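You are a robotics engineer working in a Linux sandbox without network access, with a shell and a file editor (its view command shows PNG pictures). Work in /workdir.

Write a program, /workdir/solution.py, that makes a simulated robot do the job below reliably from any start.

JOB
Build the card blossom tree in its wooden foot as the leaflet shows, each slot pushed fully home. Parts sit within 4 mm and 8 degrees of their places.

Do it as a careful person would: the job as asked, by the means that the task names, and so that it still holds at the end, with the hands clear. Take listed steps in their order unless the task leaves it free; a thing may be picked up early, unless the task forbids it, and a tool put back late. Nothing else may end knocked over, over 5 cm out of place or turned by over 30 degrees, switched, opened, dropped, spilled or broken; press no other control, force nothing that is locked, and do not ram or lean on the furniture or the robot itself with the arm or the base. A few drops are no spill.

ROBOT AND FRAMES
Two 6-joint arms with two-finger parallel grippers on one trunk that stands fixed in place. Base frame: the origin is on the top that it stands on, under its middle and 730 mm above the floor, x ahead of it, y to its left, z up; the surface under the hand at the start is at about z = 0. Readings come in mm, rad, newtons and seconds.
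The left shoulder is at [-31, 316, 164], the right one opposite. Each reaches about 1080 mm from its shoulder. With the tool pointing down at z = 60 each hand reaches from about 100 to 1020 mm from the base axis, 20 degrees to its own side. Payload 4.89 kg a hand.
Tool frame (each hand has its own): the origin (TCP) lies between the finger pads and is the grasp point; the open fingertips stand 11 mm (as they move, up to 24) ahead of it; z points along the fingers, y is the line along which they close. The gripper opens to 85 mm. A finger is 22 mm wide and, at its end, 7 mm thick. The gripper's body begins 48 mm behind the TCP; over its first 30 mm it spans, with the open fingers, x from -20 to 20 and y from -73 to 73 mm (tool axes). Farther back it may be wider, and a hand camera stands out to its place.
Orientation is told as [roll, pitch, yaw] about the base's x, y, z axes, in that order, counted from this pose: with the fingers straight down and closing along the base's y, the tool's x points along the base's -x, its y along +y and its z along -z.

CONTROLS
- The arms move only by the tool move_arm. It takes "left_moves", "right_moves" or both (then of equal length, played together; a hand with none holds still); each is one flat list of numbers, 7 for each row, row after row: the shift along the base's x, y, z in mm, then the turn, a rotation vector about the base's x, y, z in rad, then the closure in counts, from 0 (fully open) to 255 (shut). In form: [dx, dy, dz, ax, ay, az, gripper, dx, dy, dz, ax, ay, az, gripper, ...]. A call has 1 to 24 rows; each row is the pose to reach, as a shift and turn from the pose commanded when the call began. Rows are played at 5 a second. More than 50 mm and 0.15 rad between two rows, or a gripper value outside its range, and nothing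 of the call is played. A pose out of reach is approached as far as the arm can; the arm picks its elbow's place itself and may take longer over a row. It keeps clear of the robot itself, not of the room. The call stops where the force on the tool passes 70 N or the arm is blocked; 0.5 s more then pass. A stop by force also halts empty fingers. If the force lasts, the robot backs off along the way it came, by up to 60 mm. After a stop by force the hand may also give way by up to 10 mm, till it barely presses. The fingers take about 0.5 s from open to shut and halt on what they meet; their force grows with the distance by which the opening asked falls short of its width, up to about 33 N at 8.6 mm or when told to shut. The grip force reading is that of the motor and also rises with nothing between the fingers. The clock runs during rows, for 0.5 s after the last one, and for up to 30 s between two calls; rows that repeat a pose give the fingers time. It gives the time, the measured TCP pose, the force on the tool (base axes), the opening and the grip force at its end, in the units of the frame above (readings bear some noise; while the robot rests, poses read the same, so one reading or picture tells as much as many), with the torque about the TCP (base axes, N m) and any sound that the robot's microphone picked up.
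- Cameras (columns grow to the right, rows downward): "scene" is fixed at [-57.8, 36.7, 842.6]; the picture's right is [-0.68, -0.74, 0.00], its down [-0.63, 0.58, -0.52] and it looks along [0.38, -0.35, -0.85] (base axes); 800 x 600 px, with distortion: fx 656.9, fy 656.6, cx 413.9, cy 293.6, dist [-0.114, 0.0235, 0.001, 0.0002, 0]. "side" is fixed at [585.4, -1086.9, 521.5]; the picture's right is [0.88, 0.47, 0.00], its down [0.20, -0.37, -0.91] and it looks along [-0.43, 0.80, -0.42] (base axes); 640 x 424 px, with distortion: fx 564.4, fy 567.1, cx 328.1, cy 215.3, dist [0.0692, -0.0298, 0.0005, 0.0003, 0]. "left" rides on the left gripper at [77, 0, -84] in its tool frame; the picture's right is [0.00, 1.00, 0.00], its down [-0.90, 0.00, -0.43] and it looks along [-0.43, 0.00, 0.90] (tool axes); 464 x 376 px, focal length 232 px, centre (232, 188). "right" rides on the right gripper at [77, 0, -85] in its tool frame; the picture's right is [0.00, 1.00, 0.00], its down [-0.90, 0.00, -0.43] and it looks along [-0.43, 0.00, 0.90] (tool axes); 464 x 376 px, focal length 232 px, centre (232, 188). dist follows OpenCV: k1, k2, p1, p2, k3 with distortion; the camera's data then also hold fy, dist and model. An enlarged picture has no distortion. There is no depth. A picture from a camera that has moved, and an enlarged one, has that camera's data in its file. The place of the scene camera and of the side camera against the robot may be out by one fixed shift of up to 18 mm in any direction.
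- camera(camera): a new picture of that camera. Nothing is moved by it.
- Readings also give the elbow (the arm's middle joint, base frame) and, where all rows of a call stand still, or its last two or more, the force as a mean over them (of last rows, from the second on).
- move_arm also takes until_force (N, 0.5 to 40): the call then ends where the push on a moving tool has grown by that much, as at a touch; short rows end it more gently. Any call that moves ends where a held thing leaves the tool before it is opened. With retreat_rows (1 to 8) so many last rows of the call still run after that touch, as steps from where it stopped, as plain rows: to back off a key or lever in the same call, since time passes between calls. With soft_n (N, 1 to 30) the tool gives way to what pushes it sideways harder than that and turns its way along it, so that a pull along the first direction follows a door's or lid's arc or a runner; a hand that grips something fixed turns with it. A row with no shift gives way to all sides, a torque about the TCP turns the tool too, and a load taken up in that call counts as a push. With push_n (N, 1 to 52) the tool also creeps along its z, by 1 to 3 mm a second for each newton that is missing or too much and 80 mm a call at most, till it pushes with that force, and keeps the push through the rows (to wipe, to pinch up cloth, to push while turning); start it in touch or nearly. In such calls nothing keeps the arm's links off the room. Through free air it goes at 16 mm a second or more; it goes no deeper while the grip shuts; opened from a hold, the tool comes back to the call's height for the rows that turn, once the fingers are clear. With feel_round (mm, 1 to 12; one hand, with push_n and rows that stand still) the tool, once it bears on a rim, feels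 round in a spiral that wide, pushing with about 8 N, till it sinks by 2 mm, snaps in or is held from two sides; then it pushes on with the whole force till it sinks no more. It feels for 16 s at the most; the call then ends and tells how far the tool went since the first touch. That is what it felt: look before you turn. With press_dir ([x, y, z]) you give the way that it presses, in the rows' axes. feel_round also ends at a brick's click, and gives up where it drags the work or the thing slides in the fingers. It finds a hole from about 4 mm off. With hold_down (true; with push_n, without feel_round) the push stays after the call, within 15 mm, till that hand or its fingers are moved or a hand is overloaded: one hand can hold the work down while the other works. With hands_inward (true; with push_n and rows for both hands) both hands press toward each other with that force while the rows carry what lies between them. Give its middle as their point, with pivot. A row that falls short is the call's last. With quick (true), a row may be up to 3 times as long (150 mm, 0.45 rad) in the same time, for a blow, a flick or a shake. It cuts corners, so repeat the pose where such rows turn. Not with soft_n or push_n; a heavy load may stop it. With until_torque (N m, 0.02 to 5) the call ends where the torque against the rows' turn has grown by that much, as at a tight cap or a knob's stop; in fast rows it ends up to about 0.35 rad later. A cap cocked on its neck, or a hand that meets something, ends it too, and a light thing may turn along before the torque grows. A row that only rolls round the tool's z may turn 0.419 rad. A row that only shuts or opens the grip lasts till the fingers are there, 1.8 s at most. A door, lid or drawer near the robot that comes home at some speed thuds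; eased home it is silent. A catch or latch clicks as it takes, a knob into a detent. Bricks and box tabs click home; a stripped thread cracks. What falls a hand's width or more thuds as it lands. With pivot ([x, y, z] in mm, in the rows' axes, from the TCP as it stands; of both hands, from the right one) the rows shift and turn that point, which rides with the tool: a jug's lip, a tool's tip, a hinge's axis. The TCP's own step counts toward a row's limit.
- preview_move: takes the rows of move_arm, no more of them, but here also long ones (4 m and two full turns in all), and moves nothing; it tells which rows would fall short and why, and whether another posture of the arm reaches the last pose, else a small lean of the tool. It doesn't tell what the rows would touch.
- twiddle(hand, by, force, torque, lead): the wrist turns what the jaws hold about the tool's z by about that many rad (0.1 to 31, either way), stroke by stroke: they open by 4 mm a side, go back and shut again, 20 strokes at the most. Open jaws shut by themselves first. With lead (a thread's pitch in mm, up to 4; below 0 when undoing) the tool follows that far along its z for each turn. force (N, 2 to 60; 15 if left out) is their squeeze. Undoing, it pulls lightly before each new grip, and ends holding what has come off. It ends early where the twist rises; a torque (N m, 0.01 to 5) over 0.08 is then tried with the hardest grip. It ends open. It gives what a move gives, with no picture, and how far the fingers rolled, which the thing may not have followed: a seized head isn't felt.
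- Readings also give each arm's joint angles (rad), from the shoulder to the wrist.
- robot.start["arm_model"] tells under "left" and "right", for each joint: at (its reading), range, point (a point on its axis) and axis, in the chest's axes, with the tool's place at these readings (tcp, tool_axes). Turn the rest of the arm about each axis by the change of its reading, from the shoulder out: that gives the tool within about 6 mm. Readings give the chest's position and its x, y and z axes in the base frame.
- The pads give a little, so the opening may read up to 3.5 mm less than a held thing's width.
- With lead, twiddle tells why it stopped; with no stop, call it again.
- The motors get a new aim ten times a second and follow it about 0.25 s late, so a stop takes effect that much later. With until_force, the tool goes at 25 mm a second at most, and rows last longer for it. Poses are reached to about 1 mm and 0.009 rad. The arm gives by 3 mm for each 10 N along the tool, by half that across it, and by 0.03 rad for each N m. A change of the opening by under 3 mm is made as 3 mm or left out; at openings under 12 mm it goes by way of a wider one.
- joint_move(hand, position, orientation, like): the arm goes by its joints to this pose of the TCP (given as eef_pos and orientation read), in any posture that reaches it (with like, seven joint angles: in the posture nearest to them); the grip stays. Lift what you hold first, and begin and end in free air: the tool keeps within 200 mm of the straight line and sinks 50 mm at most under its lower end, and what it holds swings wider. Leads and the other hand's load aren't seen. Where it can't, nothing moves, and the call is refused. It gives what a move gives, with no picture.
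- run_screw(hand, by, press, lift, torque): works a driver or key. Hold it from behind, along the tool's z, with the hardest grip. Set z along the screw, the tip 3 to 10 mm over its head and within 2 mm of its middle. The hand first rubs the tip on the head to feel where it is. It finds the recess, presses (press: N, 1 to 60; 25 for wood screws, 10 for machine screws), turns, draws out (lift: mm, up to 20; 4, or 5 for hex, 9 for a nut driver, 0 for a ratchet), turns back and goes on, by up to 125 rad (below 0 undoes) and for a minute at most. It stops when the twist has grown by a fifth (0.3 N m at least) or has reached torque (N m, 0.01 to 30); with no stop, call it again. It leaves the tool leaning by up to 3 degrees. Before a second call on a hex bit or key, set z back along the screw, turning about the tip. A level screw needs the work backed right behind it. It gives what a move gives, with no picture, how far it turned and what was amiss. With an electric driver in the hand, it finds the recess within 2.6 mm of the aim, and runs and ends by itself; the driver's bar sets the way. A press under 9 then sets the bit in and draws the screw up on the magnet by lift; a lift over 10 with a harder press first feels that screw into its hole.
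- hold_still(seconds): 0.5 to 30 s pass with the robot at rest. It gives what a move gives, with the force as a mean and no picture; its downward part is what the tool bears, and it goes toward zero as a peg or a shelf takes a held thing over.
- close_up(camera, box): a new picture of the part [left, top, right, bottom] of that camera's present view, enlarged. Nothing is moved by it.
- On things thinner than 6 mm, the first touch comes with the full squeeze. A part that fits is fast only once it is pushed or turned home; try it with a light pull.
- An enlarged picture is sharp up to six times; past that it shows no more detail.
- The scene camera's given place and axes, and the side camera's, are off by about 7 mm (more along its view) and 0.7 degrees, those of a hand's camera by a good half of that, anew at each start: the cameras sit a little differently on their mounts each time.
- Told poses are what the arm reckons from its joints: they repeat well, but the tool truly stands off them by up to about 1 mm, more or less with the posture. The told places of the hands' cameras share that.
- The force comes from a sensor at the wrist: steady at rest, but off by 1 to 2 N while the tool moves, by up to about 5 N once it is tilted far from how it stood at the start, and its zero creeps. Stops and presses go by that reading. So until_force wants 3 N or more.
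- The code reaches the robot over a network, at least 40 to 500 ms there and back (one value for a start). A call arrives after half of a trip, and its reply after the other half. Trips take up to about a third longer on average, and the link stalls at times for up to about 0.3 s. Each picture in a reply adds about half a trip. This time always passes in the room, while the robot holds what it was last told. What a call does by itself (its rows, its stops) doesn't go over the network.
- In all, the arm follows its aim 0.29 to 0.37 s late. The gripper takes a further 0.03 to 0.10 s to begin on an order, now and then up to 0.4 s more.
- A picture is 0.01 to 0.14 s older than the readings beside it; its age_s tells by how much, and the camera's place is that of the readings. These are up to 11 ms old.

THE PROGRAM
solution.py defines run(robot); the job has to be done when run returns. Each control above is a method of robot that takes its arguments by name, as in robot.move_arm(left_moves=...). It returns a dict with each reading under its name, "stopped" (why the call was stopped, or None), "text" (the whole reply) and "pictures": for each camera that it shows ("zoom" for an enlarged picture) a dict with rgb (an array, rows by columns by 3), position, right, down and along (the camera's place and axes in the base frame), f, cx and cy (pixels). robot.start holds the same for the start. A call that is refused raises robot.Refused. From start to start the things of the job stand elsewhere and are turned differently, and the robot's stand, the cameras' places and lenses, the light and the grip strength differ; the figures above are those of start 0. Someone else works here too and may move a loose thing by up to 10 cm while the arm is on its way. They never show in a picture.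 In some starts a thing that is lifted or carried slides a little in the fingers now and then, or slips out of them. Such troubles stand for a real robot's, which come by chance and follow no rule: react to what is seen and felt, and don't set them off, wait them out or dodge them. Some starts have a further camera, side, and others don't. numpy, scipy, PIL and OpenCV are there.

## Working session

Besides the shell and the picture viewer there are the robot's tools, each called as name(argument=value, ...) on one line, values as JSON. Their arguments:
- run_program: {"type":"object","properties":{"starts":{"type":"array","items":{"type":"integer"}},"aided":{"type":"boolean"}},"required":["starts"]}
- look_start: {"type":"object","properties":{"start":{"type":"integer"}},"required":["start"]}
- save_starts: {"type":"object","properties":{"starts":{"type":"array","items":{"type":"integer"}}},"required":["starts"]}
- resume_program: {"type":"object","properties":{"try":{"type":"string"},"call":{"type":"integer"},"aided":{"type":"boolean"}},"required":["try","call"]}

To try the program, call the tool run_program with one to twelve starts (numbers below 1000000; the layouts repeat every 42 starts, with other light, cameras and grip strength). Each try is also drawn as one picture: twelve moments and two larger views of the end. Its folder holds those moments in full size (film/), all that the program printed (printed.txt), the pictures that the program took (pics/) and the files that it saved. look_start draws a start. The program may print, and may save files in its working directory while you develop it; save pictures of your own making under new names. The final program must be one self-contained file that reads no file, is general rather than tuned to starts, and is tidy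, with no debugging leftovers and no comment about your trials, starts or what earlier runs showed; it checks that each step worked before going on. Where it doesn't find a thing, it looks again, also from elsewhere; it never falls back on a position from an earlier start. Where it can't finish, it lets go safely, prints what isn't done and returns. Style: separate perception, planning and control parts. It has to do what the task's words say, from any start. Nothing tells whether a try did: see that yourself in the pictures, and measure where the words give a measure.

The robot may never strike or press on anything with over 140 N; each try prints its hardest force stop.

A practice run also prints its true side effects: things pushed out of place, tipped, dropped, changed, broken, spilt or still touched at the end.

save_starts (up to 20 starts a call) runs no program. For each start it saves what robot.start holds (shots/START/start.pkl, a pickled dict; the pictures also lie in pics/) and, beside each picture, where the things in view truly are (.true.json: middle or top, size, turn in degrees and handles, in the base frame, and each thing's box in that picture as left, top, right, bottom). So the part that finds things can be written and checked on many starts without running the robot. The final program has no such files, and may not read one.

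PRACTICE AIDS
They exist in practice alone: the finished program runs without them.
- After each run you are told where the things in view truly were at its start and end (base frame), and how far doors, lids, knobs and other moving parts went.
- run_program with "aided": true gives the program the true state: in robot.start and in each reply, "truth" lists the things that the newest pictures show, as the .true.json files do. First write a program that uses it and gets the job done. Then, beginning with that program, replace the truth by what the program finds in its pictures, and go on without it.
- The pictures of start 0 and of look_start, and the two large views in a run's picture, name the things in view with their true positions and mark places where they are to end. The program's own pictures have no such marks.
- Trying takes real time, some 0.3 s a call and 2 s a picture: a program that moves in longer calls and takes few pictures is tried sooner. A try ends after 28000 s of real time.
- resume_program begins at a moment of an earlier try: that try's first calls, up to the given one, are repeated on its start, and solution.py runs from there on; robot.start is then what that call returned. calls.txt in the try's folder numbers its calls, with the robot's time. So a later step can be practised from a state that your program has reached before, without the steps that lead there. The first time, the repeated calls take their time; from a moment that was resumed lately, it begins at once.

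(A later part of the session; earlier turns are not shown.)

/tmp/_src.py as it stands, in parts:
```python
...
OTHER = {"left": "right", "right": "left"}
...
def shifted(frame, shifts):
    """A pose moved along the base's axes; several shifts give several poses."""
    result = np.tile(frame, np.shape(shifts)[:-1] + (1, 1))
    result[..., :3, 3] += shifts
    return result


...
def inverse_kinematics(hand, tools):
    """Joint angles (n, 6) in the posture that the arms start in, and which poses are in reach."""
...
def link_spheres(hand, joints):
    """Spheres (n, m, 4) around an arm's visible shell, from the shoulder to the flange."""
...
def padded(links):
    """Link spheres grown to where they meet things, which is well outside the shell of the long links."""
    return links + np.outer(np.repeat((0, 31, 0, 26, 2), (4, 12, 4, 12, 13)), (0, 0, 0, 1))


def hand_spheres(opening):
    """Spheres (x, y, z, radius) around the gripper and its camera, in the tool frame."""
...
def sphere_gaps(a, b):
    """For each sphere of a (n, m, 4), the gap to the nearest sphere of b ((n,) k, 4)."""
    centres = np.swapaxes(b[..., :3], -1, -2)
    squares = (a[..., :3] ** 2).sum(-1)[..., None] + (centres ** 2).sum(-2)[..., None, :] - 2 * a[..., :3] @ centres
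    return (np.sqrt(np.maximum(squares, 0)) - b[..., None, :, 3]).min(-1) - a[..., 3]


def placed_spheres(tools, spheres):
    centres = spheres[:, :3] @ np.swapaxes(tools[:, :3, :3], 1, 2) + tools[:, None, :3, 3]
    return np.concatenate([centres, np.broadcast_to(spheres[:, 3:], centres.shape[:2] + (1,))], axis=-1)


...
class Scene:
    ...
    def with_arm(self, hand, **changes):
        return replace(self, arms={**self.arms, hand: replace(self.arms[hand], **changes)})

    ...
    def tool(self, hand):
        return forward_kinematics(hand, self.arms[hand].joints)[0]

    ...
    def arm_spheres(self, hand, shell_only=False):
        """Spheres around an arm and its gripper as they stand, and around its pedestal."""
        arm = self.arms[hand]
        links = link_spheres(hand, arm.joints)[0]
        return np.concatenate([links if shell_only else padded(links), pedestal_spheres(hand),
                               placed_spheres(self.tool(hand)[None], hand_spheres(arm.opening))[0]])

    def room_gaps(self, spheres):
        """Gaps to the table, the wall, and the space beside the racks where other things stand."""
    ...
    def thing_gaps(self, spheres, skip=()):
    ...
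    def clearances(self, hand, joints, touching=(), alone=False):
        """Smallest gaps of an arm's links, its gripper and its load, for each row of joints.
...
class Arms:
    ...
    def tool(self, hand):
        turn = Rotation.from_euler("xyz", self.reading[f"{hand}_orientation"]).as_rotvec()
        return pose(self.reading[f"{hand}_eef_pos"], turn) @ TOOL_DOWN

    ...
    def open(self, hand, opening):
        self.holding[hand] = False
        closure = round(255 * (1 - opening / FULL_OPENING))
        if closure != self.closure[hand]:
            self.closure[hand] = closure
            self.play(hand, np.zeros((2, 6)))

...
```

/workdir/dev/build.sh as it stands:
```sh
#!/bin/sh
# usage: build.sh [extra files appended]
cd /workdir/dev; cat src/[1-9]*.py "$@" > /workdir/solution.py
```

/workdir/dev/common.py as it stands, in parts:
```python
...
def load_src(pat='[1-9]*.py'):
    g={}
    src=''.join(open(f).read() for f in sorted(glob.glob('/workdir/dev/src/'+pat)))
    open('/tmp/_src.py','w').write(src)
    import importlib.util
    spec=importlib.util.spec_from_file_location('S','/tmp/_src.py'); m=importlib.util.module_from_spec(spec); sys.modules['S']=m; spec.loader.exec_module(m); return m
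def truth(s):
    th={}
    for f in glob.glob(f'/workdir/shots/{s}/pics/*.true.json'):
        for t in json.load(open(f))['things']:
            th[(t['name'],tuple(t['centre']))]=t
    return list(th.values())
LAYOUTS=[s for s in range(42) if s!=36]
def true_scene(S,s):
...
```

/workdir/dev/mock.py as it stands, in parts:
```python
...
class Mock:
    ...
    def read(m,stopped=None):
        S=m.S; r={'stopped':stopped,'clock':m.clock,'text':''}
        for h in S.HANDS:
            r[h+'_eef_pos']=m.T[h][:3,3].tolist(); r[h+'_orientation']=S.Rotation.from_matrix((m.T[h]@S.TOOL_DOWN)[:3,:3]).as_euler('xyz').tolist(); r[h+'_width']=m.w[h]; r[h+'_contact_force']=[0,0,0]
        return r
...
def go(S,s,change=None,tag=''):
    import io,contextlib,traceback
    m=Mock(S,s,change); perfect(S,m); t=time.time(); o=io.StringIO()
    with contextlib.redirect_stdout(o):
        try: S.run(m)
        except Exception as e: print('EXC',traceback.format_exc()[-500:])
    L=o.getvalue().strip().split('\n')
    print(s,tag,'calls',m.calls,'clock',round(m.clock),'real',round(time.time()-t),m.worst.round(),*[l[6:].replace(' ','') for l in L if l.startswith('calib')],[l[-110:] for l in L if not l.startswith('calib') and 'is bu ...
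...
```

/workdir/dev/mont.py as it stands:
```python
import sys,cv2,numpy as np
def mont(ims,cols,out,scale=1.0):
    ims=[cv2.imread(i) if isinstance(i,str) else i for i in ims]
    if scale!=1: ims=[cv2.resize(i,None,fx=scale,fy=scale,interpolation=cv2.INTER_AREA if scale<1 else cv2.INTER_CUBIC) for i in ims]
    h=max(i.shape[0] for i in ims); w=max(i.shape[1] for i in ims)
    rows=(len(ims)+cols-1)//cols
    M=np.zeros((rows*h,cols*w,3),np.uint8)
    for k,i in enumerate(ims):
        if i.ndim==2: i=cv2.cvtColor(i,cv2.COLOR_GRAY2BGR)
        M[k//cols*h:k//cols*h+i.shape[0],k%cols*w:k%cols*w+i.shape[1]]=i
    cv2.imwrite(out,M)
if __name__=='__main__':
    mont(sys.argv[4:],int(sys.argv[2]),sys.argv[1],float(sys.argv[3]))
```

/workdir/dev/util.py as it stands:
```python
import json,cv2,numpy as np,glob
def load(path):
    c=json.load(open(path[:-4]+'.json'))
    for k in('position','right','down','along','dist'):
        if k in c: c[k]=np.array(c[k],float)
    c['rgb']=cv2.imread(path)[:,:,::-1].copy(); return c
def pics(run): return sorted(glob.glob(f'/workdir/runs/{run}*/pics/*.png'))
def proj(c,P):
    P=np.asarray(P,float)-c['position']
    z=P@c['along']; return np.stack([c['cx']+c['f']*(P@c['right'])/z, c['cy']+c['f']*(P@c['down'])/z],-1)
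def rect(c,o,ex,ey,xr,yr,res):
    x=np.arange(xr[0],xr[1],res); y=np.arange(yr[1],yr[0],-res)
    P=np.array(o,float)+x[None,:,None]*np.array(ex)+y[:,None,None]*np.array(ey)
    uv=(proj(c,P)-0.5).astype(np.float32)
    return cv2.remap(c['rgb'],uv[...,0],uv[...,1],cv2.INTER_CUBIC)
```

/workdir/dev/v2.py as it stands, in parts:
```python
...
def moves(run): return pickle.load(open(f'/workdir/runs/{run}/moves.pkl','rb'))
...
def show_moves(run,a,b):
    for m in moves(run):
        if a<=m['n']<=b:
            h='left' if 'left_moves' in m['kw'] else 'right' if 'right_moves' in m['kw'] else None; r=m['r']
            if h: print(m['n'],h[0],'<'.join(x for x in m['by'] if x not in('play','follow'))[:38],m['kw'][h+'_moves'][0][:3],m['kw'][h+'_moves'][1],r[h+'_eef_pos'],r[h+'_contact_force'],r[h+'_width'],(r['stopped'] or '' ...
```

```bash
cd /workdir/dev; export OMP_NUM_THREADS=1 OPENBLAS_NUM_THREADS=1; cat > /tmp/m1.py <<'E'
import sys; sys.path.insert(0,'/workdir/dev')
from mock import *
import mock
S=load_src()
orig=Mock.move_arm
def mv(m,**kw):
    before=m.worst.copy(); r=orig(m,**kw)
    if (m.worst<np.minimum(before,3)).any():
        by=[f.f_code.co_name for f,_ in __import__('traceback').walk_stack(None)][:9]
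        print('   call',m.calls,m.worst.round(),'known',m.job.table.known,by,file=sys.stderr)
    return r
Mock.move_arm=mv
for s in map(int,sys.argv[1:]): go(S,s)
E
python /tmp/m1.py 16 22 3
```

```text
16  calls 305 clock 612 real 9 [ -5. -21.  25.] l14 r6 i4 
22  calls 297 clock 590 real 29 [  2. -14.  22.] l14 r6 i4 
3  calls 303 clock 610 real 15 [25. 21. 23.] l14 r6 i4    call 3 [ -5. -21.  60.] known False ['shift', 'build', 'run', 'go', '<module>']
   call 3 [  2. -14.  60.] known False ['shift', 'build', 'run', 'go', '<module>']
```

```bash
cd /workdir/dev; export OMP_NUM_THREADS=1 OPENBLAS_NUM_THREADS=1; cat > /tmp/m2.py <<'E'
import sys; sys.path.insert(0,'/workdir/dev')
from common import *
import numpy as np
np.set_printoptions(precision=0,suppress=True,linewidth=200)
S=load_src()
for s in LAYOUTS:
    sc,d=true_scene(S,s)
    for h in S.HANDS:
        T=sc.tool(h); Ts=S.shifted(T,np.outer(np.arange(0,151,30),S.UP)); q,ok=S.inverse_kinematics(h,Ts)
        g=np.array(sc.clearances(h,q))
        if g[:2].min()<10 or not ok.all():
            gr=S.placed_spheres(Ts,S.hand_spheres(85)); li=S.padded(S.link_spheres(h,q))
            oth=sc.arm_spheres(S.OTHER[h])
            print(s,h,T[:3,3],ok.astype(int),'links',g[0],'grip',g[1],'things',sc.thing_gaps(gr).min(),sc.thing_gaps(li).min(),'room',sc.room_gaps(gr).min().round(),sc.room_gaps(li).min().round(),'other',S.sphere_gaps(gr,oth).min().round())
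        sc=sc.with_arm(h,joints=q[-1],opening=17)
E
python /tmp/m2.py
```

```text
16 right [ 660. -445.  306.] [1 1 1 1 1 1] links [-5. -5. -5. -5. -5. -5.] grip [-21. -21. -21. -21. -21. -21.] things 59.04108428955078 60.0 room -21.0 -5.0 other 475.0
18 right [ 633. -324.  305.] [1 1 1 1 1 1] links [22. 22. 22. 22. 22. 22.] grip [6. 6. 6. 6. 6. 6.] things 44.6969108581543 52.04639206900012 room 6.0 22.0 other 325.0
22 right [ 653. -282.  264.] [1 1 1 1 1 1] links [2. 2. 2. 2. 2. 2.] grip [-14. -14. -14. -14. -14. -14.] things 5.287599563598633 60.0 room -14.0 2.0 other 168.0
27 left [640.  96. 278.] [1 1 1 1 1 1] links [15. 15. 15. 15. 15. 15.] grip [-3. -1. -1. -1. -1. -1.] things 1.5 60.0 room -3.0 15.0 other 423.0
```

```bash
cd /workdir/dev; export OMP_NUM_THREADS=1 OPENBLAS_NUM_THREADS=1; ls -d ../runs/02[2-6]*; cat > /tmp/m3.py <<'E'
import sys; sys.path.insert(0,'/workdir/dev')
from common import *
import numpy as np, collections
names=collections.Counter()
for s in range(45):
    if s==36: continue
    th=truth(s)
    for t in th: names[t['name']]+=1
    d=pickle.load(open(f'/workdir/shots/{s}/start.pkl','rb'))
    print(s,[ (t['name'][:8],[round(v) for v in t['centre']]) for t in th if t['name'] not in('blossom disc','tree foot','short trunk card','tall trunk card') and t['centre'][0]>450][:4], np.round(d['left_eef_pos']),np.round(d['right_eef_pos']))
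print(names)
E
python /tmp/m3.py | cut -c1-220
```

```text
../runs/022_start44
../runs/022_start45
../runs/022_start56
../runs/023_start44
../runs/024_start44
../runs/025_start44
../runs/026_start44
0 [('leaflet', [573, -308, 133])] [387. -42. 349.] [ 529. -612.  251.]
1 [('leaflet', [548, -108, 133])] [474. -19. 273.] [ 464. -615.  258.]
2 [('leaflet', [508, -371, 133])] [467. -85. 264.] [ 513. -282.  263.]
3 [('leaflet', [568, -250, 133])] [561. -14. 322.] [ 467. -514.  328.]
4 [('leaflet', [475, -181, 133])] [386. -44. 316.] [ 513. -282.  316.]
5 [('leaflet', [522, -334, 133])] [384. -63. 355.] [ 423. -475.  348.]
6 [('leaflet', [530, -405, 133]), ('leaflet', [574, 283, 133])] [560. -22. 330.] [ 445. -511.  348.]
7 [('leaflet', [564, -312, 133])] [472. -52. 299.] [ 342. -519.  281.]
8 [('leaflet', [577, -175, 133])] [473. -38. 256.] [ 433. -537.  337.]
9 [('leaflet', [564, -24, 133])] [526. 194. 353.] [ 585. -247.  338.]
10 [('leaflet', [560, -281, 133])] [561.  -0. 304.] [ 466. -592.  350.]
11 [('leaflet', [584, -52, 133]), ('leaflet', [574, 483, 133])] [566. 200. 340.] [ 497. -260.  302.]
12 [('leaflet', [559, -231, 133])] [470. -65. 256.] [ 426. -502.  310.]
13 [('leaflet', [554, -155, 133])] [601.  60. 288.] [ 502. -403.  291.]
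14 [('leaflet', [535, -79, 133])] [514. 226. 323.] [ 527. -192.  345.]
15 [('leaflet', [579, -31, 133]), ('leaflet', [574, 583, 133])] [576. 411. 302.] [558. -64. 277.]
16 [('leaflet', [544, -203, 133])] [537. 162. 311.] [ 660. -445.  306.]
17 [('leaflet', [590, -139, 133])] [540. 151. 299.] [ 482. -287.  346.]
18 [('leaflet', [602, -101, 133])] [577. 146. 289.] [ 633. -323.  304.]
19 [('leaflet', [580, -156, 133])] [558.  57. 306.] [ 526. -413.  345.]
20 [] [472. -47. 295.] [ 313. -785.  355.]
21 [('leaflet', [617, -49, 133]), ('leaflet', [574, 583, 133])] [528. 381. 331.] [ 549. -115.  280.]
22 [('leaflet', [580, -223, 133])] [472. -47. 264.] [ 653. -282.  264.]
23 [('leaflet', [501, -263, 133])] [471. -61. 255.] [ 497. -528.  304.]
24 [('leaflet', [560, -202, 133])] [561. -25. 318.] [ 426. -517.  269.]
25 [('leaflet', [536, -320, 133])] [472. -54. 279.] [ 435. -636.  263.]
26 [('leaflet', [570, -410, 133]), ('leaflet', [574, 283, 133])] [561.   0. 349.] [ 475. -525.  261.]
27 [('leaflet', [564, -57, 133])] [640.  96. 278.] [ 601. -486.  267.]
28 [('leaflet', [583, -214, 133])] [561.   5. 345.] [ 446. -528.  256.]
29 [] [387. -38. 352.] [ 450. -642.  315.]
30 [('leaflet', [558, -96, 133]), ('leaflet', [573, 583, 133])] [563. 419. 303.] [556. -77. 296.]
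31 [('leaflet', [526, -345, 133]), ('leaflet', [524, 283, 133])] [561. -14. 334.] [ 365. -546.  303.]
32 [('leaflet', [596, -163, 133])] [472. -50. 270.] [ 425. -507.  279.]
33 [('leaflet', [587, -238, 133])] [560. -34. 311.] [ 412. -494.  335.]
34 [('leaflet', [572, -161, 133])] [558.  59. 332.] [ 513. -282.  272.]
35 [('leaflet', [510, -276, 133])] [383. -64. 316.] [ 513. -283.  272.]
37 [('leaflet', [543, -167, 133])] [388. -21. 340.] [ 432. -463.  266.]
38 [('leaflet', [568, -9, 133])] [605. 115. 290.] [ 510. -358.  263.]
39 [('leaflet', [557, -198, 133])] [382. -64. 327.] [ 441. -529.  270.]
40 [('leaflet', [613, -293, 133])] [553. -94. 249.] [ 514. -282.  272.]
41 [('leaflet', [597, -187, 133])] [474. -25. 286.] [ 437. -550.  298.]
42 [('leaflet', [573, -308, 133])] [467. -87. 352.] [ 425. -441.  253.]
43 [('leaflet', [548, -108, 133])] [475.  -7. 267.] [ 452. -579.  349.]
44 [('leaflet', [508, -371, 133])] [466. -88. 349.] [ 513. -282.  272.]
Counter({'blossom disc': 396, 'leaflet': 49, 'tree foot': 44, 'short trunk card': 44, 'tall trunk card': 44, 'blossom rack': 44, 'middle post': 42, 'trunk stand': 24, 'brass collar': 8, 'disc roll': 5, 'caddy knob': 4})
```

```bash
cd /workdir
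dev/build.sh x_log.py; python -c "import ast;ast.parse(open('solution.py').read())"
```

```text
(no output)
```

run_program(starts=[115,119,92,106,124,104,86,111])

```text
start 115: the program ran to its end; ended at 366 s after 178 calls; force stops 0; side effects: none; picture: runs/027_start115/film.png
truly, at the start (base frame, mm): tree foot middle [233.0, -356.0, 16.0], turned -2.0 degrees; short trunk card middle [180.0, -591.0, 93.0], turned -58.0 degrees; tall trunk card middle [240.0, -554.0, 113.0], turned -58.0 degrees; blossom disc middle [137.0, -226.0, 35.0], turned -75.0 degrees; blossom disc middle [174.0, -216.0, 35.0], turned -75.0 degrees; blossom disc middle [210.0, -206.0, 35.0], turned -75.0 degrees; blossom disc middle [247.0, -196.0, 35.0], turned -75.0 degrees; blossom disc middle [284.0, -186.0, 35.0], turned -75.0 degrees; blossom disc middle [244.0, -81.0, 35.0], turned -72.0 degrees; blossom disc middle [280.0, -69.0, 35.0], turned -72.0 degrees; blossom disc middle [316.0, -58.0, 35.0], turned -72.0 degrees; blossom disc middle [353.0, -47.0, 35.0], turned -72.0 degrees; leaflet middle [526.0, -345.0, 133.0], turned -83.0 degrees; middle post middle [325.0, 43.0, 72.0], turned 90.0 degrees; blossom rack middle [298.0, -64.0, 12.0], turned -72.0 degrees; trunk stand middle [208.0, -573.0, 15.0], turned -58.0 degrees
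truly, at the end (base frame, mm): tree foot middle [233.0, -356.0, 16.0], turned -2.0 degrees; short trunk card middle [232.0, -357.0, 95.0], turned 88.0 degrees; tall trunk card middle [189.0, -96.0, 41.0], turned 64.0 degrees; blossom disc middle [137.0, -226.0, 35.0], turned -75.0 degrees; blossom disc middle [174.0, -216.0, 35.0], turned -75.0 degrees; blossom disc middle [210.0, -206.0, 35.0], turned -75.0 degrees; blossom disc middle [247.0, -196.0, 35.0], turned -75.0 degrees; blossom disc middle [284.0, -186.0, 35.0], turned -75.0 degrees; blossom disc middle [245.0, -81.0, 35.0], turned -72.0 degrees; blossom disc middle [280.0, -69.0, 35.0], turned -72.0 degrees; blossom disc middle [316.0, -58.0, 35.0], turned -72.0 degrees; blossom disc middle [353.0, -47.0, 35.0], turned -72.0 degrees
  at call 147 Drag right short
Setback: the left arm fell short of its aim.
Setback: the left arm fell short of its aim.
Setback: the left arm fell short of its aim.
Setback: the left arm fell short of its aim.
Setback: the left arm fell short of its aim.
Setback: the left arm fell short of its aim.
Setback: the left arm fell short of its aim.
Setback: the left arm fell short of its aim.
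Setback: the left arm fell short of its aim.
Setback: the left arm fell short of its aim.
Setback: the left arm fell short of its aim.
Setback: the left arm fell short of its aim.
Setback: the left arm fell short of its aim.
Setback: the left arm fell short of its aim.
Setback: the left arm fell short of its aim.
Setback: the left arm fell short of its aim.
Setback: the left arm fell short of its aim.
Setback: the left arm fell short of its aim.
Setback: the left arm fell short of its aim.
Setback: the left arm fell short of its aim.
Setback: the left arm fell short of its aim.
Setback: the left arm fell short of its aim.
Setback: the left arm fell short of its aim.
Setback: the left arm fell short of its aim.
Setback: the left arm fell short of its aim.
Stopping: there were too many setbacks.
Not done: the tall card is not in the foot; a tip of the short card lacks its pink disc; a tip of the short card lacks its pink disc; a tip of the tall card lacks its pink disc; a tip of the tall card lacks its pink disc; a tip of the short card lacks its white disc; a tip of the short card lacks its white disc; a tip of the tall card lacks its white disc; a tip of the tall card lacks its white disc; a tip of the tall card lacks its yellow disc.
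drag:stand r6.9* [3 views []]
min score 0.59 calls 178 real 739 clock 365.8

start 119: the program ran to its end; ended at 683 s after 134 calls; force stops 0; side effects: none; picture: runs/027_start119/film.png
truly, at the start (base frame, mm): tree foot middle [219.0, -260.0, 16.0], turned -5.0 degrees; short trunk card middle [186.0, -575.0, 93.0], turned -62.0 degrees; tall trunk card middle [248.0, -542.0, 113.0], turned -62.0 degrees; blossom disc middle [152.0, -114.0, 35.0], turned -82.0 degrees; blossom disc middle [189.0, -108.0, 35.0], turned -82.0 degrees; blossom disc middle [227.0, -103.0, 35.0], turned -82.0 degrees; blossom disc middle [265.0, -97.0, 35.0], turned -82.0 degrees; blossom disc middle [302.0, -92.0, 35.0], turned -82.0 degrees; blossom disc middle [116.0, -4.0, 35.0], turned -81.0 degrees; blossom disc middle [154.0, 2.0, 35.0], turned -81.0 degrees; blossom disc middle [191.0, 8.0, 35.0], turned -81.0 degrees; blossom disc middle [229.0, 14.0, 35.0], turned -81.0 degrees; leaflet middle [510.0, -276.0, 133.0], turned -83.0 degrees; middle post middle [325.0, 142.0, 72.0], turned 90.0 degrees; blossom rack middle [227.0, -103.0, 12.0], turned -82.0 degrees
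truly, at the end (base frame, mm): tree foot middle [219.0, -260.0, 16.0], turned -5.0 degrees; short trunk card middle [484.0, -666.0, 83.0], turned 120.0 degrees; tall trunk card middle [246.0, -393.0, 20.0], turned -49.0 degrees; blossom disc middle [152.0, -114.0, 35.0], turned -82.0 degrees; blossom disc middle [189.0, -108.0, 35.0], turned -82.0 degrees; blossom disc middle [227.0, -103.0, 35.0], turned -82.0 degrees; blossom disc middle [265.0, -97.0, 35.0], turned -82.0 degrees; blossom disc middle [302.0, -92.0, 35.0], turned -82.0 degrees; blossom disc middle [116.0, -4.0, 35.0], turned -81.0 degrees; blossom disc middle [154.0, 2.0, 35.0], turned -81.0 degrees; blossom disc middle [191.0, 8.0, 35.0], turned -81.0 degrees; blossom disc middle [229.0, 14.0, 35.0], turned -81.0 degrees; leaflet middle [510.0, -276.0, 133.0], turned -83.0 degrees
  at call 90 Pick right short
Setback: the right arm touched something.
  held short [12.2  0.1 -3.9 -0.1 -5.9  0.1]
Setback: not found: rack5, rack4, stand, foot, leaflet.
Setback: not found: rack5, rack4, stand, foot, leaflet.
Setback: not found: rack5, rack4, stand, foot, leaflet.
Setback: not found: rack5, rack4, stand, foot, leaflet.
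Setback: not found: rack5, rack4, stand, foot, leaflet.
Setback: not found: rack5, rack4, stand, foot, leaflet.
Setback: not found: rack5, rack4, stand, foot, leaflet.
Setback: not found: rack5, rack4, stand, foot, leaflet.
Setback: not found: rack5, rack4, stand, foot, leaflet.
Setback: not found: rack5, rack4, stand, foot, leaflet.
Setback: not found: rack5, rack4, stand, foot, leaflet.
Setback: not found: rack5, rack4, stand, foot, leaflet.
Setback: not found: rack5, rack4, stand, foot, leaflet.
Setback: not found: rack5, rack4, stand, foot, leaflet.
Setback: not found: rack5, rack4, stand, foot, leaflet.
Setback: not found: rack5, rack4, stand, foot, leaflet.
Setback: not found: rack5, rack4, stand, foot, leaflet.
Setback: not found: rack5, rack4, stand, foot, leaflet.
Setback: not found: rack5, rack4, stand, foot, leaflet.
Setback: not found: rack5, rack4, stand, foot, leaflet.
Setback: not found: rack5, rack4, stand, foot, leaflet.
Setback: not found: rack5, rack4, stand, foot, leaflet.
Setback: not found: rack5, rack4, stand, foot, leaflet.
Setback: not found: rack5, rack4, stand, foot, leaflet.
Stopping: there were too many setbacks.
  at call 123 Place left tall
  at call 124 Place right short
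Not done: the short card is not in the foot; the tall card is not in the foot; a tip of the short card lacks its pink disc; a tip of the short card lacks its pink disc; a tip of the tall card lacks its pink disc; a tip of the tall card lacks its pink disc; a tip of the short card lacks its white disc; a tip of the short card lacks its white disc; a tip of the tall card lacks its white disc; a tip of the tall card lacks its white disc; a tip of the tall card lacks its yellow disc.

min score 0.63 calls 134 real 1634 clock 682.9

start 92: the program ran to its end; ended at 950 s after 461 calls; force stops 0; side effects: none; picture: runs/027_start92/film.png
truly, at the start (base frame, mm): tree foot middle [241.0, -356.0, 16.0], turned 25.0 degrees; short trunk card middle [345.0, -622.0, 93.0], turned -82.0 degrees; tall trunk card middle [414.0, -611.0, 113.0], turned -82.0 degrees; blossom disc middle [236.0, -137.0, 35.0], turned -116.0 degrees; blossom disc middle [270.0, -154.0, 35.0], turned -116.0 degrees; blossom disc middle [304.0, -171.0, 35.0], turned -116.0 degrees; blossom disc middle [338.0, -187.0, 35.0], turned -116.0 degrees; blossom disc middle [373.0, -204.0, 35.0], turned -116.0 degrees; blossom disc middle [275.0, -5.0, 35.0], turned -106.0 degrees; blossom disc middle [312.0, -16.0, 35.0], turned -106.0 degrees; blossom disc middle [349.0, -26.0, 35.0], turned -106.0 degrees; blossom disc middle [385.0, -36.0, 35.0], turned -106.0 degrees; leaflet middle [577.0, -175.0, 133.0], turned -85.0 degrees; middle post middle [375.0, 93.0, 72.0], turned 90.0 degrees; trunk stand middle [378.0, -617.0, 15.0], turned -82.0 degrees; blossom rack middle [330.0, -21.0, 12.0], turned -106.0 degrees
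truly, at the end (base frame, mm): tree foot middle [279.0, -341.0, 16.0], turned 44.0 degrees; short trunk card middle [279.0, -341.0, 95.0], turned -45.0 degrees; tall trunk card middle [279.0, -341.0, 115.0], turned -135.0 degrees; blossom disc middle [205.0, -415.0, 137.0], turned 135.0 degrees; blossom disc middle [240.0, -302.0, 177.0], turned -135.0 degrees; blossom disc middle [240.0, -380.0, 177.0], turned 134.0 degrees; blossom disc middle [354.0, -267.0, 137.0], turned 135.0 degrees; blossom disc middle [280.0, -341.0, 217.0], turned -45.0 degrees; blossom disc middle [318.0, -303.0, 177.0], turned -45.0 degrees; blossom disc middle [353.0, -416.0, 137.0], turned 45.0 degrees; blossom disc middle [206.0, -266.0, 137.0], turned -135.0 degrees; blossom disc middle [318.0, -380.0, 177.0], turned -135.0 degrees
  at call 114 Pick right tall
Setback: no free path for the right arm.
The tree is built.
r-0.0/0.7 drag:foot drag:foot l-0.2/0.7 l-1.1/0.7 l-0.1/0.8 l-0.2/0.8 l-0.8/0.7 l-0.1/0.7 l-0.0/0.6 l-0.2/0.6 l0.2/0.7 l0.3/0.7 [3 views []]
min score 0.56 calls 461 real 1370 clock 950.1

start 106: the program ran to its end; ended at 820 s after 409 calls; force stops 0; side effects: none; picture: runs/027_start106/film.png
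truly, at the start (base frame, mm): tree foot middle [208.0, -308.0, 16.0], turned 158.0 degrees; short trunk card middle [241.0, -581.0, 93.0], turned -74.0 degrees; tall trunk card middle [309.0, -562.0, 113.0], turned -74.0 degrees; blossom disc middle [242.0, -156.0, 35.0], turned -66.0 degrees; blossom disc middle [277.0, -141.0, 35.0], turned -66.0 degrees; blossom disc middle [312.0, -125.0, 35.0], turned -66.0 degrees; blossom disc middle [347.0, -110.0, 35.0], turned -66.0 degrees; blossom disc middle [381.0, -94.0, 35.0], turned -66.0 degrees; blossom disc middle [287.0, 63.0, 35.0], turned -95.0 degrees; blossom disc middle [325.0, 60.0, 35.0], turned -95.0 degrees; blossom disc middle [362.0, 57.0, 35.0], turned -95.0 degrees; blossom disc middle [400.0, 53.0, 35.0], turned -95.0 degrees; leaflet middle [575.0, -224.0, 133.0], turned -96.0 degrees; middle post middle [375.0, 142.0, 72.0], turned 90.0 degrees; blossom rack middle [343.0, 58.0, 12.0], turned -95.0 degrees; blossom rack middle [312.0, -125.0, 12.0], turned -66.0 degrees
truly, at the end (base frame, mm): tree foot middle [208.0, -308.0, 16.0], turned 158.0 degrees; short trunk card middle [208.0, -309.0, 95.0], turned -22.0 degrees; tall trunk card middle [207.0, -309.0, 115.0], turned 68.0 degrees; blossom disc middle [246.0, -211.0, 137.0], turned -22.0 degrees; blossom disc middle [157.0, -288.0, 177.0], turned 68.0 degrees; blossom disc middle [258.0, -329.0, 177.0], turned 69.0 degrees; blossom disc middle [168.0, -406.0, 137.0], turned 158.0 degrees; blossom disc middle [208.0, -309.0, 217.0], turned 158.0 degrees; blossom disc middle [228.0, -258.0, 177.0], turned 158.0 degrees; blossom disc middle [305.0, -347.0, 137.0], turned -112.0 degrees; blossom disc middle [110.0, -270.0, 137.0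], turned -112.0 degrees; blossom disc middle [187.0, -360.0, 177.0], turned -22.0 degrees
The tree is built.
l0.2/0.7 r-0.0/0.7 l-0.9/0.8 l-0.9/0.8 l-0.3/0.8 l-0.4/0.7 l0.4/0.7 l0.3/0.7 l-0.0/0.8 l-0.4/0.8 l0.3/0.7 [4 views []]
min score 0.57 calls 409 real 1340 clock 820.4

start 124: the program ran to its end; ended at 1256 s after 631 calls; force stops 0; side effects: none; picture: runs/027_start124/film.png
truly, at the start (base frame, mm): tree foot middle [222.0, -351.0, 16.0], turned 177.0 degrees; short trunk card middle [159.0, -592.0, 93.0], turned -105.0 degrees; tall trunk card middle [227.0, -611.0, 113.0], turned -105.0 degrees; blossom disc middle [240.0, -202.0, 35.0], turned -78.0 degrees; blossom disc middle [277.0, -194.0, 35.0], turned -78.0 degrees; blossom disc middle [315.0, -186.0, 35.0], turned -78.0 degrees; blossom disc middle [352.0, -178.0, 35.0], turned -78.0 degrees; blossom disc middle [389.0, -170.0, 35.0], turned -78.0 degrees; blossom disc middle [130.0, -65.0, 35.0], turned -91.0 degrees; blossom disc middle [168.0, -65.0, 35.0], turned -91.0 degrees; blossom disc middle [206.0, -66.0, 35.0], turned -91.0 degrees; blossom disc middle [244.0, -66.0, 35.0], turned -91.0 degrees; leaflet middle [613.0, -293.0, 133.0], turned -90.0 degrees; middle post middle [375.0, 93.0, 72.0], turned 90.0 degrees; brass collar middle [370.0, 163.0, 8.0], turned 90.0 degrees; caddy knob middle [265.0, 83.0, 19.0], turned 90.0 degrees
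truly, at the end (base frame, mm): tree foot middle [241.0, -313.0, 16.0], turned -166.0 degrees; short trunk card middle [241.0, -313.0, 95.0], turned -166.0 degrees; tall trunk card middle [241.0, -313.0, 115.0], turned -76.0 degrees; blossom disc middle [216.0, -212.0, 137.0], turned -166.0 degrees; blossom disc middle [228.0, -260.0, 177.0], turned -166.0 degrees; blossom disc middle [254.0, -366.0, 177.0], turned 14.0 degrees; blossom disc middle [266.0, -415.0, 137.0], turned 14.0 degrees; blossom disc middle [241.0, -313.0, 217.0], turned 15.0 degrees; blossom disc middle [187.0, -326.0, 177.0], turned -76.0 degrees; blossom disc middle [139.0, -338.0, 137.0], turned 104.0 degrees; blossom disc middle [343.0, -288.0, 137.0], turned -76.0 degrees; blossom disc middle [295.0, -300.0, 177.0], turned -76.0 degrees
  at call 128 Place right tall
Setback: no free path for the right arm.
  at call 154 Place right tall
Setback: the foot has moved.
  held disc 1 of rack5 [ 0.8 -0.2  0.1 -0.   0.2  0. ]
  at call 293 Place right disc 1 of rack5
Setback: disc 1 of rack5 did not go into its slot.
  held disc 1 of rack5 [-0.3 -0.2  0.2 -0.   0.   0. ]
  at call 315 Place right disc 1 of rack5
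Setback: disc 1 of rack5 did not go into its slot.
  held disc 1 of rack5 [ 0.1 -0.1  0.1 -0.   0.1  0.1]
  at call 337 Place right disc 1 of rack5
Setback: disc 1 of rack5 did not go into its slot.
  held disc 1 of rack5 [ 0.2 -0.1 -0.  -0.  -0.   0. ]
  at call 359 Place right disc 1 of rack5
Setback: disc 1 of rack5 did not go into its slot.
  held disc 1 of rack5 [ 0.9 -0.2  0.8 -0.  -0.   0.1]
  at call 412 Place right disc 1 of rack5
Setback: disc 1 of rack5 did not go into its slot.
  held disc 1 of rack5 [ 0.  -0.2 -0.1 -0.   0.2  0.1]
  at call 436 Place right disc 1 of rack5
Setback: disc 1 of rack5 did not go into its slot.
  held disc 1 of rack5 [ 0.1 -0.1 -0.1 -0.  -0.1  0. ]
  at call 458 Place right disc 1 of rack5
Setback: disc 1 of rack5 did not go into its slot.
The tree is built.
l-0.4/0.6 drag:foot drag:foot r0.2/0.7 l-0.7/0.7 l-0.3/0.7 l-0.1/0.7 r12.3* r12.2* r12.9* r12.8* r0.5/0.7 r12.6* r12.4* r12.4* r0.6/0.7 l0.2/0.6 l0.3/0.7 l0.0/0.7 l0.2/0.6 l0.1/0.7 [3 views []]
min score 0.59 calls 631 real 2072 clock 1255.5

start 104: the program ran to its end; ended at 1075 s after 451 calls; force stops 0; side effects: none; picture: runs/027_start104/film.png
truly, at the start (base frame, mm): tree foot middle [364.0, -454.0, 16.0], turned 60.0 degrees; short trunk card middle [134.0, -649.0, 93.0], turned -85.0 degrees; tall trunk card middle [205.0, -643.0, 113.0], turned -85.0 degrees; blossom disc middle [240.0, -316.0, 35.0], turned -89.0 degrees; blossom disc middle [278.0, -315.0, 35.0], turned -89.0 degrees; blossom disc middle [316.0, -315.0, 35.0], turned -89.0 degrees; blossom disc middle [354.0, -314.0, 35.0], turned -89.0 degrees; blossom disc middle [392.0, -314.0, 35.0], turned -89.0 degrees; blossom disc middle [330.0, -150.0, 35.0],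 turned -120.0 degrees; blossom disc middle [363.0, -169.0, 35.0], turned -120.0 degrees; blossom disc middle [396.0, -188.0, 35.0], turned -120.0 degrees; blossom disc middle [429.0, -207.0, 35.0], turned -120.0 degrees; middle post middle [375.0, -57.0, 72.0], turned 90.0 degrees; blossom rack middle [379.0, -179.0, 12.0], turned -120.0 degrees; brass collar middle [370.0, 13.0, 8.0], turned 90.0 degrees; disc roll middle [375.0, 93.0, 24.0], turned 90.0 degrees
truly, at the end (base frame, mm): tree foot middle [364.0, -454.0, 16.0], turned 60.0 degrees; short trunk card middle [364.0, -454.0, 95.0], turned -120.0 degrees; tall trunk card middle [364.0, -454.0, 115.0], turned -29.0 degrees; blossom disc middle [313.0, -545.0, 137.0], turned 151.0 degrees; blossom disc middle [337.0, -502.0, 177.0], turned -29.0 degrees; blossom disc middle [413.0, -481.0, 177.0], turned -120.0 degrees; blossom disc middle [456.0, -506.0, 137.0], turned 61.0 degrees; blossom disc middle [364.0, -454.0, 217.0], turned -119.0 degrees; blossom disc middle [391.0, -407.0, 177.0], turned 151.0 degrees; blossom disc middle [416.0, -363.0, 137.0], turned 150.0 degrees; blossom disc middle [273.0, -403.0, 137.0], turned 61.0 degrees; blossom disc middle [317.0, -427.0, 177.0], turned -119.0 degrees
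  held short [ -4.8   0.  -16.6  -0.2   2.1  -0.1]
  at call 85 Place right short
Setback: short did not go into its slot.
The tree is built.
r36.0 r5.4* [3 views []] r0.3/0.7 r-0.9/0.7 l-0.3/0.6 r-1.1/0.7 l-0.6/0.7 r0.1/0.6 l-0.0/0.6 r0.3/0.6 l0.0/0.8 r0.4/0.7 [3 views []]
min score 0.55 calls 451 real 1525 clock 1074.6

start 86: the program ran to its end; ended at 997 s after 499 calls; force stops 0; side effects: none; picture: runs/027_start86/film.png
truly, at the start (base frame, mm): tree foot middle [205.0, -332.0, 16.0], turned -21.0 degrees; short trunk card middle [279.0, -546.0, 93.0], turned -90.0 degrees; tall trunk card middle [349.0, -545.0, 113.0], turned -90.0 degrees; blossom disc middle [74.0, -174.0, 35.0], turned -74.0 degrees; blossom disc middle [110.0, -164.0, 35.0], turned -74.0 degrees; blossom disc middle [147.0, -154.0, 35.0], turned -74.0 degrees; blossom disc middle [184.0, -143.0, 35.0], turned -74.0 degrees; blossom disc middle [220.0, -133.0, 35.0], turned -74.0 degrees; blossom disc middle [296.0, -92.0, 35.0], turned -78.0 degrees; blossom disc middle [333.0, -84.0, 35.0], turned -78.0 degrees; blossom disc middle [370.0, -76.0, 35.0], turned -78.0 degrees; blossom disc middle [407.0, -68.0, 35.0], turned -78.0 degrees; leaflet middle [508.0, -371.0, 133.0], turned -84.0 degrees; blossom rack middle [351.0, -80.0, 12.0], turned -78.0 degrees; middle post middle [325.0, 93.0, 72.0], turned 90.0 degrees; caddy knob middle [215.0, 83.0, 19.0], turned 90.0 degrees
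truly, at the end (base frame, mm): tree foot middle [220.0, -295.0, 16.0], turned -1.0 degrees; short trunk card middle [220.0, -294.0, 95.0], turned -1.0 degrees; tall trunk card middle [220.0, -294.0, 115.0], turned -91.0 degrees; blossom disc middle [223.0, -189.0, 137.0], turned 179.0 degrees; blossom disc middle [219.0, -349.0, 177.0], turned -1.0 degrees; blossom disc middle [165.0, -293.0, 177.0], turned 89.0 degrees; blossom disc middle [218.0, -399.0, 137.0], turned 179.0 degrees; blossom disc middle [220.0, -294.0, 217.0], turned 178.0 degrees; blossom disc middle [275.0, -295.0, 177.0], turned -91.0 degrees; blossom disc middle [115.0, -292.0, 137.0], turned 89.0 degrees; blossom disc middle [325.0, -296.0, 137.0], turned 89.0 degrees; blossom disc middle [221.0, -239.0, 177.0], turned 179.0 degrees
  at call 131 Place left tall
Setback: the foot is not where it was.
  held tall [-0.3  0.4 -8.9  0.2 -1.1  0.1]
  at call 175 Place left tall
Setback: tall did not go into its slot.
The tree is built.
l0.1/0.6 drag:foot l8.9* l-0.5/0.7 l-1.0/0.7 l-0.1/0.7 l-0.5/0.7 l4.2* [4 views []] l0.3/0.7 l3.5* [4 views []] l0.1/0.7 l-0.0/0.6 l-0.0/0.7 [4 views []]
min score 0.23 calls 499 real 1589 clock 996.8

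start 111: the program ran to its end; ended at 949 s after 431 calls; force stops 0; side effects: none; picture: runs/027_start111/film.png
truly, at the start (base frame, mm): tree foot middle [295.0, -215.0, 16.0], turned 156.0 degrees; short trunk card middle [241.0, -472.0, 93.0], turned -97.0 degrees; tall trunk card middle [311.0, -481.0, 113.0], turned -97.0 degrees; blossom disc middle [99.0, 18.0, 35.0], turned -98.0 degrees; blossom disc middle [136.0, 12.0, 35.0], turned -98.0 degrees; blossom disc middle [174.0, 7.0, 35.0], turned -98.0 degrees; blossom disc middle [212.0, 1.0, 35.0], turned -98.0 degrees; blossom disc middle [249.0, -5.0, 35.0], turned -98.0 degrees; blossom disc middle [252.0, 147.0, 35.0], turned -84.0 degrees; blossom disc middle [290.0, 151.0, 35.0], turned -84.0 degrees; blossom disc middle [327.0, 155.0, 35.0], turned -84.0 degrees; blossom disc middle [365.0, 159.0, 35.0], turned -84.0 degrees; leaflet middle [564.0, -57.0, 133.0], turned -98.0 degrees; middle post middle [375.0, 243.0, 72.0], turned 90.0 degrees; blossom rack middle [309.0, 153.0, 12.0], turned -84.0 degrees; brass collar middle [370.0, 313.0, 8.0], turned 90.0 degrees
truly, at the end (base frame, mm): tree foot middle [295.0, -215.0, 16.0], turned 156.0 degrees; short trunk card middle [295.0, -215.0, 95.0], turned -24.0 degrees; tall trunk card middle [295.0, -215.0, 115.0], turned 66.0 degrees; blossom disc middle [252.0, -311.0, 137.0], turned 155.0 degrees; blossom disc middle [272.0, -266.0, 177.0], turned 156.0 degrees; blossom disc middle [245.0, -192.0, 177.0], turned -115.0 degrees; blossom disc middle [338.0, -120.0, 137.0], turned -24.0 degrees; blossom disc middle [294.0, -215.0, 217.0], turned -24.0 degrees; blossom disc middle [345.0, -238.0, 177.0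], turned -114.0 degrees; blossom disc middle [199.0, -172.0, 137.0], turned 65.0 degrees; blossom disc middle [390.0, -258.0, 137.0], turned 66.0 degrees; blossom disc middle [317.0, -165.0, 177.0], turned -24.0 degrees
The tree is built.
l0.2/0.7 r0.1/0.7 l-0.4/0.7 l-0.9/0.7 l-0.4/0.7 r-0.7/0.7 l0.1/0.7 l0.3/0.7 l0.3/0.7 l-0.1/0.7 l0.3/0.7 [4 views []]
min score 0.61 calls 431 real 1379 clock 948.4
```

```bash
cd /workdir/dev; export OMP_NUM_THREADS=1 OPENBLAS_NUM_THREADS=1; cat > /tmp/a1.py <<'E'
from v2 import *
run='027_start115'
show_moves(run,128,152)
M=moves(run)
for m in M:
    if m['n'] in (147,148,149,170,171,172,173,174,175,176,177,178): print(m['n'],m['by'][:5],m['kw'],m['text'], m['r']['left_eef_pos'],m['r']['left_orientation'],m['r']['left_joint angles'])
E
PYTHONPATH=. python /tmp/a1.py | cut -c1-520
```

```text
Traceback (most recent call last):
  File "/tmp/a1.py", line 1, in <module>
    from v2 import *
  File "/workdir/dev/v2.py", line 3, in <module>
    from util import load
  File "/workdir/dev/util.py", line 1, in <module>
    import json,cv2,numpy as np,glob
ModuleNotFoundError: No module named 'cv2'
```

View /workdir/runs/027_start115/film.png

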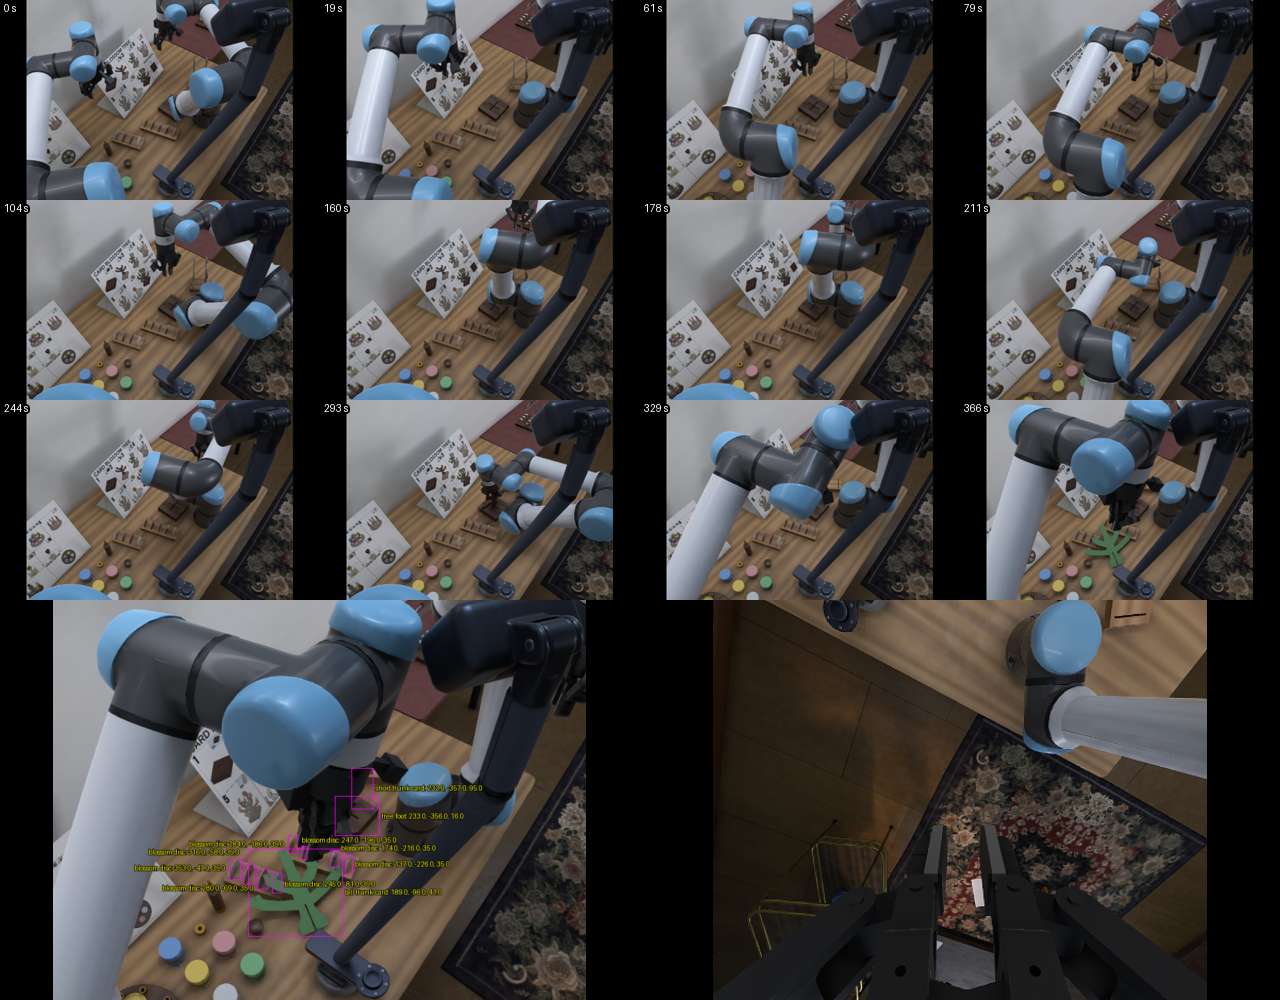

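```bash
cd /workdir/dev; export OMP_NUM_THREADS=1 OPENBLAS_NUM_THREADS=1; cat > py <<'E'
#!/bin/bash
# runs stdin python with v2 preloaded
cd /workdir/dev; export OMP_NUM_THREADS=1 OPENBLAS_NUM_THREADS=1
(echo "import sys; sys.path.insert(0,'/workdir/dev'); from v2 import *"; cat) > /tmp/_s$$.py; python /tmp/_s$$.py "$@"
E
chmod +x py; ./py <<'E' | cut -c1-560
run='027_start115'
show_moves(run,128,150)
M=moves(run)
for m in M:
    if m['n'] in (146,147,148,149,174,175,176,177,178): print(m['n'],m['by'][:5],m['kw'],m['text'], m['r']['left_eef_pos'],m['r']['left_orientation'],m['r']['left_joint angles'])
E
```

```text
128 r shift<push_down<place<perform<build [0.0, 0.0, 3.0] 2 [231.0, -354.3, 136.1] [1.1, 0.8, -1.4] 2.6 
129 r shift<go_to_height<push_down<place<per [-0.0, -0.0, -13.72] 10 [231.5, -354.5, 133.3] [0.4, 1.2, 0.9] 2.6 stopped in row 7 (right hand):
130 r open<let_go<place<perform<build [0.0, 0.0, 0.0] 2 [231.5, -354.5, 133.3] [0.3, 0.1, -0.1] 16.8 
131 r shift<go_to_height<let_go<place<perfor [0.0, 0.0, 53.08] 6 [230.9, -354.5, 186.9] [0.4, 0.3, -0.5] 16.8 
134 r go<rest<inspect<place [-0.0, 0.0, 50.0] 4 [230.9, -355.3, 237.1] [0.4, 0.2, -0.5] 16.8 
135 r go<rest<inspect<place [-385.39, 36.62, 414.45] 19 [-154.4, -318.4, 650.2] [-0.1, 0.4, -0.1] 16.8 
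136 l go<go_to<visit<inspect [262.58, -130.85, -0.05] 17 [108.6, 188.3, 651.3] [-0.4, -0.4, -0.6] 2.6 
137 l go<go_to<visit<inspect [274.28, -458.27, -272.88] 16 [383.4, -270.1, 378.6] [0.5, 1.0, 0.5] 2.6 
140 l go<go_to<visit<inspect [-151.38, 87.15, -0.18] 12 [231.4, -182.9, 378.3] [1.4, 1.4, 0.1] 2.6 
143 l go<go_to<visit<inspect [-150.64, -86.87, 0.12] 12 [80.8, -270.0, 378.6] [1.0, 0.8, 0.5] 2.6 
146 l go<rest<approach<take_hold [53.55, -30.23, 137.92] 6 [134.8, -300.3, 516.7] [1.0, 1.6, 0.5] 2.6 
147 l go<rest<approach<take_hold [-146.92, 561.16, 120.66] 16 [62.9, -74.5, 600.9] [0.3, 0.6, 0.1] 2.6 
148 l shift<go_to_height<recover<build<run [0.0, 0.0, 60.0] 7 [62.9, -75.0, 601.0] [0.6, 0.5, 0.0] 2.6 
149 l shift<go_to_height<recover<build<run [0.0, 0.0, 60.0] 7 [62.9, -75.0, 601.0] [0.6, 0.7, 0.1] 2.6 
150 l shift<go_to_height<recover<build<run [0.0, 0.0, 60.0] 7 [62.9, -75.0, 601.0] [0.6, 0.8, -0.2] 2.6 
146 ['play', 'follow', 'go', 'rest', 'approach'] {'left_moves': ([53.55, -30.23, 137.92, -0.17, -0.08, -0.06, 255.0], 6)} [] [134.8, -300.3, 516.7] [-0.143, -0.808, -0.494] [1.45, 0.307, 0.0, 1.131, 2.096, 2.098, 0.71]
147 ['play', 'follow', 'go', 'rest', 'approach'] {'left_moves': ([-146.92, 561.16, 120.66, 0.61, 0.43, 0.07, 255.0], 16)} [] [62.9, -74.5, 600.9] [0.01, -0.473, -0.594] [1.468, -0.026, 0.0, 1.07, 1.353, 1.936, 0.82]
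148 ['play', 'shift', 'go_to_height', 'recover', 'build'] {'left_moves': ([0.0, 0.0, 60.0, 0.0, 0.0, 0.0, 255.0], 7)} [] [62.9, -75.0, 601.0] [0.012, -0.475, -0.594] [1.47, -0.024, 0.0, 1.068, 1.353, 1.937, 0.82]
149 ['play', 'shift', 'go_to_height', 'recover', 'build'] {'left_moves': ([0.0, 0.0, 60.0, 0.0, 0.0, 0.0, 255.0], 7)} [] [62.9, -75.0, 601.0] [0.01, -0.475, -0.594] [1.47, -0.024, 0.0, 1.068, 1.353, 1.937, 0.82]
174 ['play', 'shift', 'set_down', 'wind_up', 'run'] {'left_moves': ([-0.0, -0.0, -60.0, 0.0, 0.0, 0.0, 255.0], 21), 'until_force': 10.0} ["stopped in row 14 (left hand): the force on the tool changed by as much as was asked; the commanded pose now lies on the row's line, as far along as the tool got"] [68.7, -103.5, 163.2] [0.007, -0.527, 1.044] [1.438, 0.389, 0.0, 1.553, 1.508, 1.88, 2.552]
175 ['play', 'open', 'let_go', 'set_down', 'wind_up'] {'left_moves': ([0.0, 0.0, 0.0, 0.0, 0.0, 0.0, 204.0], 2)} [] [69.6, -102.7, 163.1] [0.007, -0.527, 1.044] [1.436, 0.387, 0.0, 1.555, 1.51, 1.88, 2.55]
176 ['play', 'shift', 'go_to_height', 'let_go', 'set_down'] {'left_moves': ([0.0, 0.0, 90.32, 0.0, 0.0, 0.0, 204.0], 11)} [] [69.3, -102.8, 253.8] [0.007, -0.527, 1.044] [1.436, 0.332, 0.0, 1.395, 1.292, 1.88, 2.55]
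177 ['play', 'follow', 'go', 'rest', 'wind_up'] {'left_moves': ([0.0, -0.0, 220.0, -0.0, 0.0, -0.0, 204.0], 7)} [] [69.7, -102.7, 473.4] [0.005, -0.525, 1.044] [1.436, 0.419, 0.0, 0.696, 0.682, 1.88, 2.55]
178 ['play', 'follow', 'go', 'rest', 'wind_up'] {'left_moves': ([-116.34, 310.81, 178.15, -0.47, 0.24, 0.07, 204.0], 11)} [] [10.3, 48.9, 592.9] [-0.004, -0.253, 1.1] [1.436, 0.044, 0.0, 0.805, 0.641, 1.717, 2.55]
```

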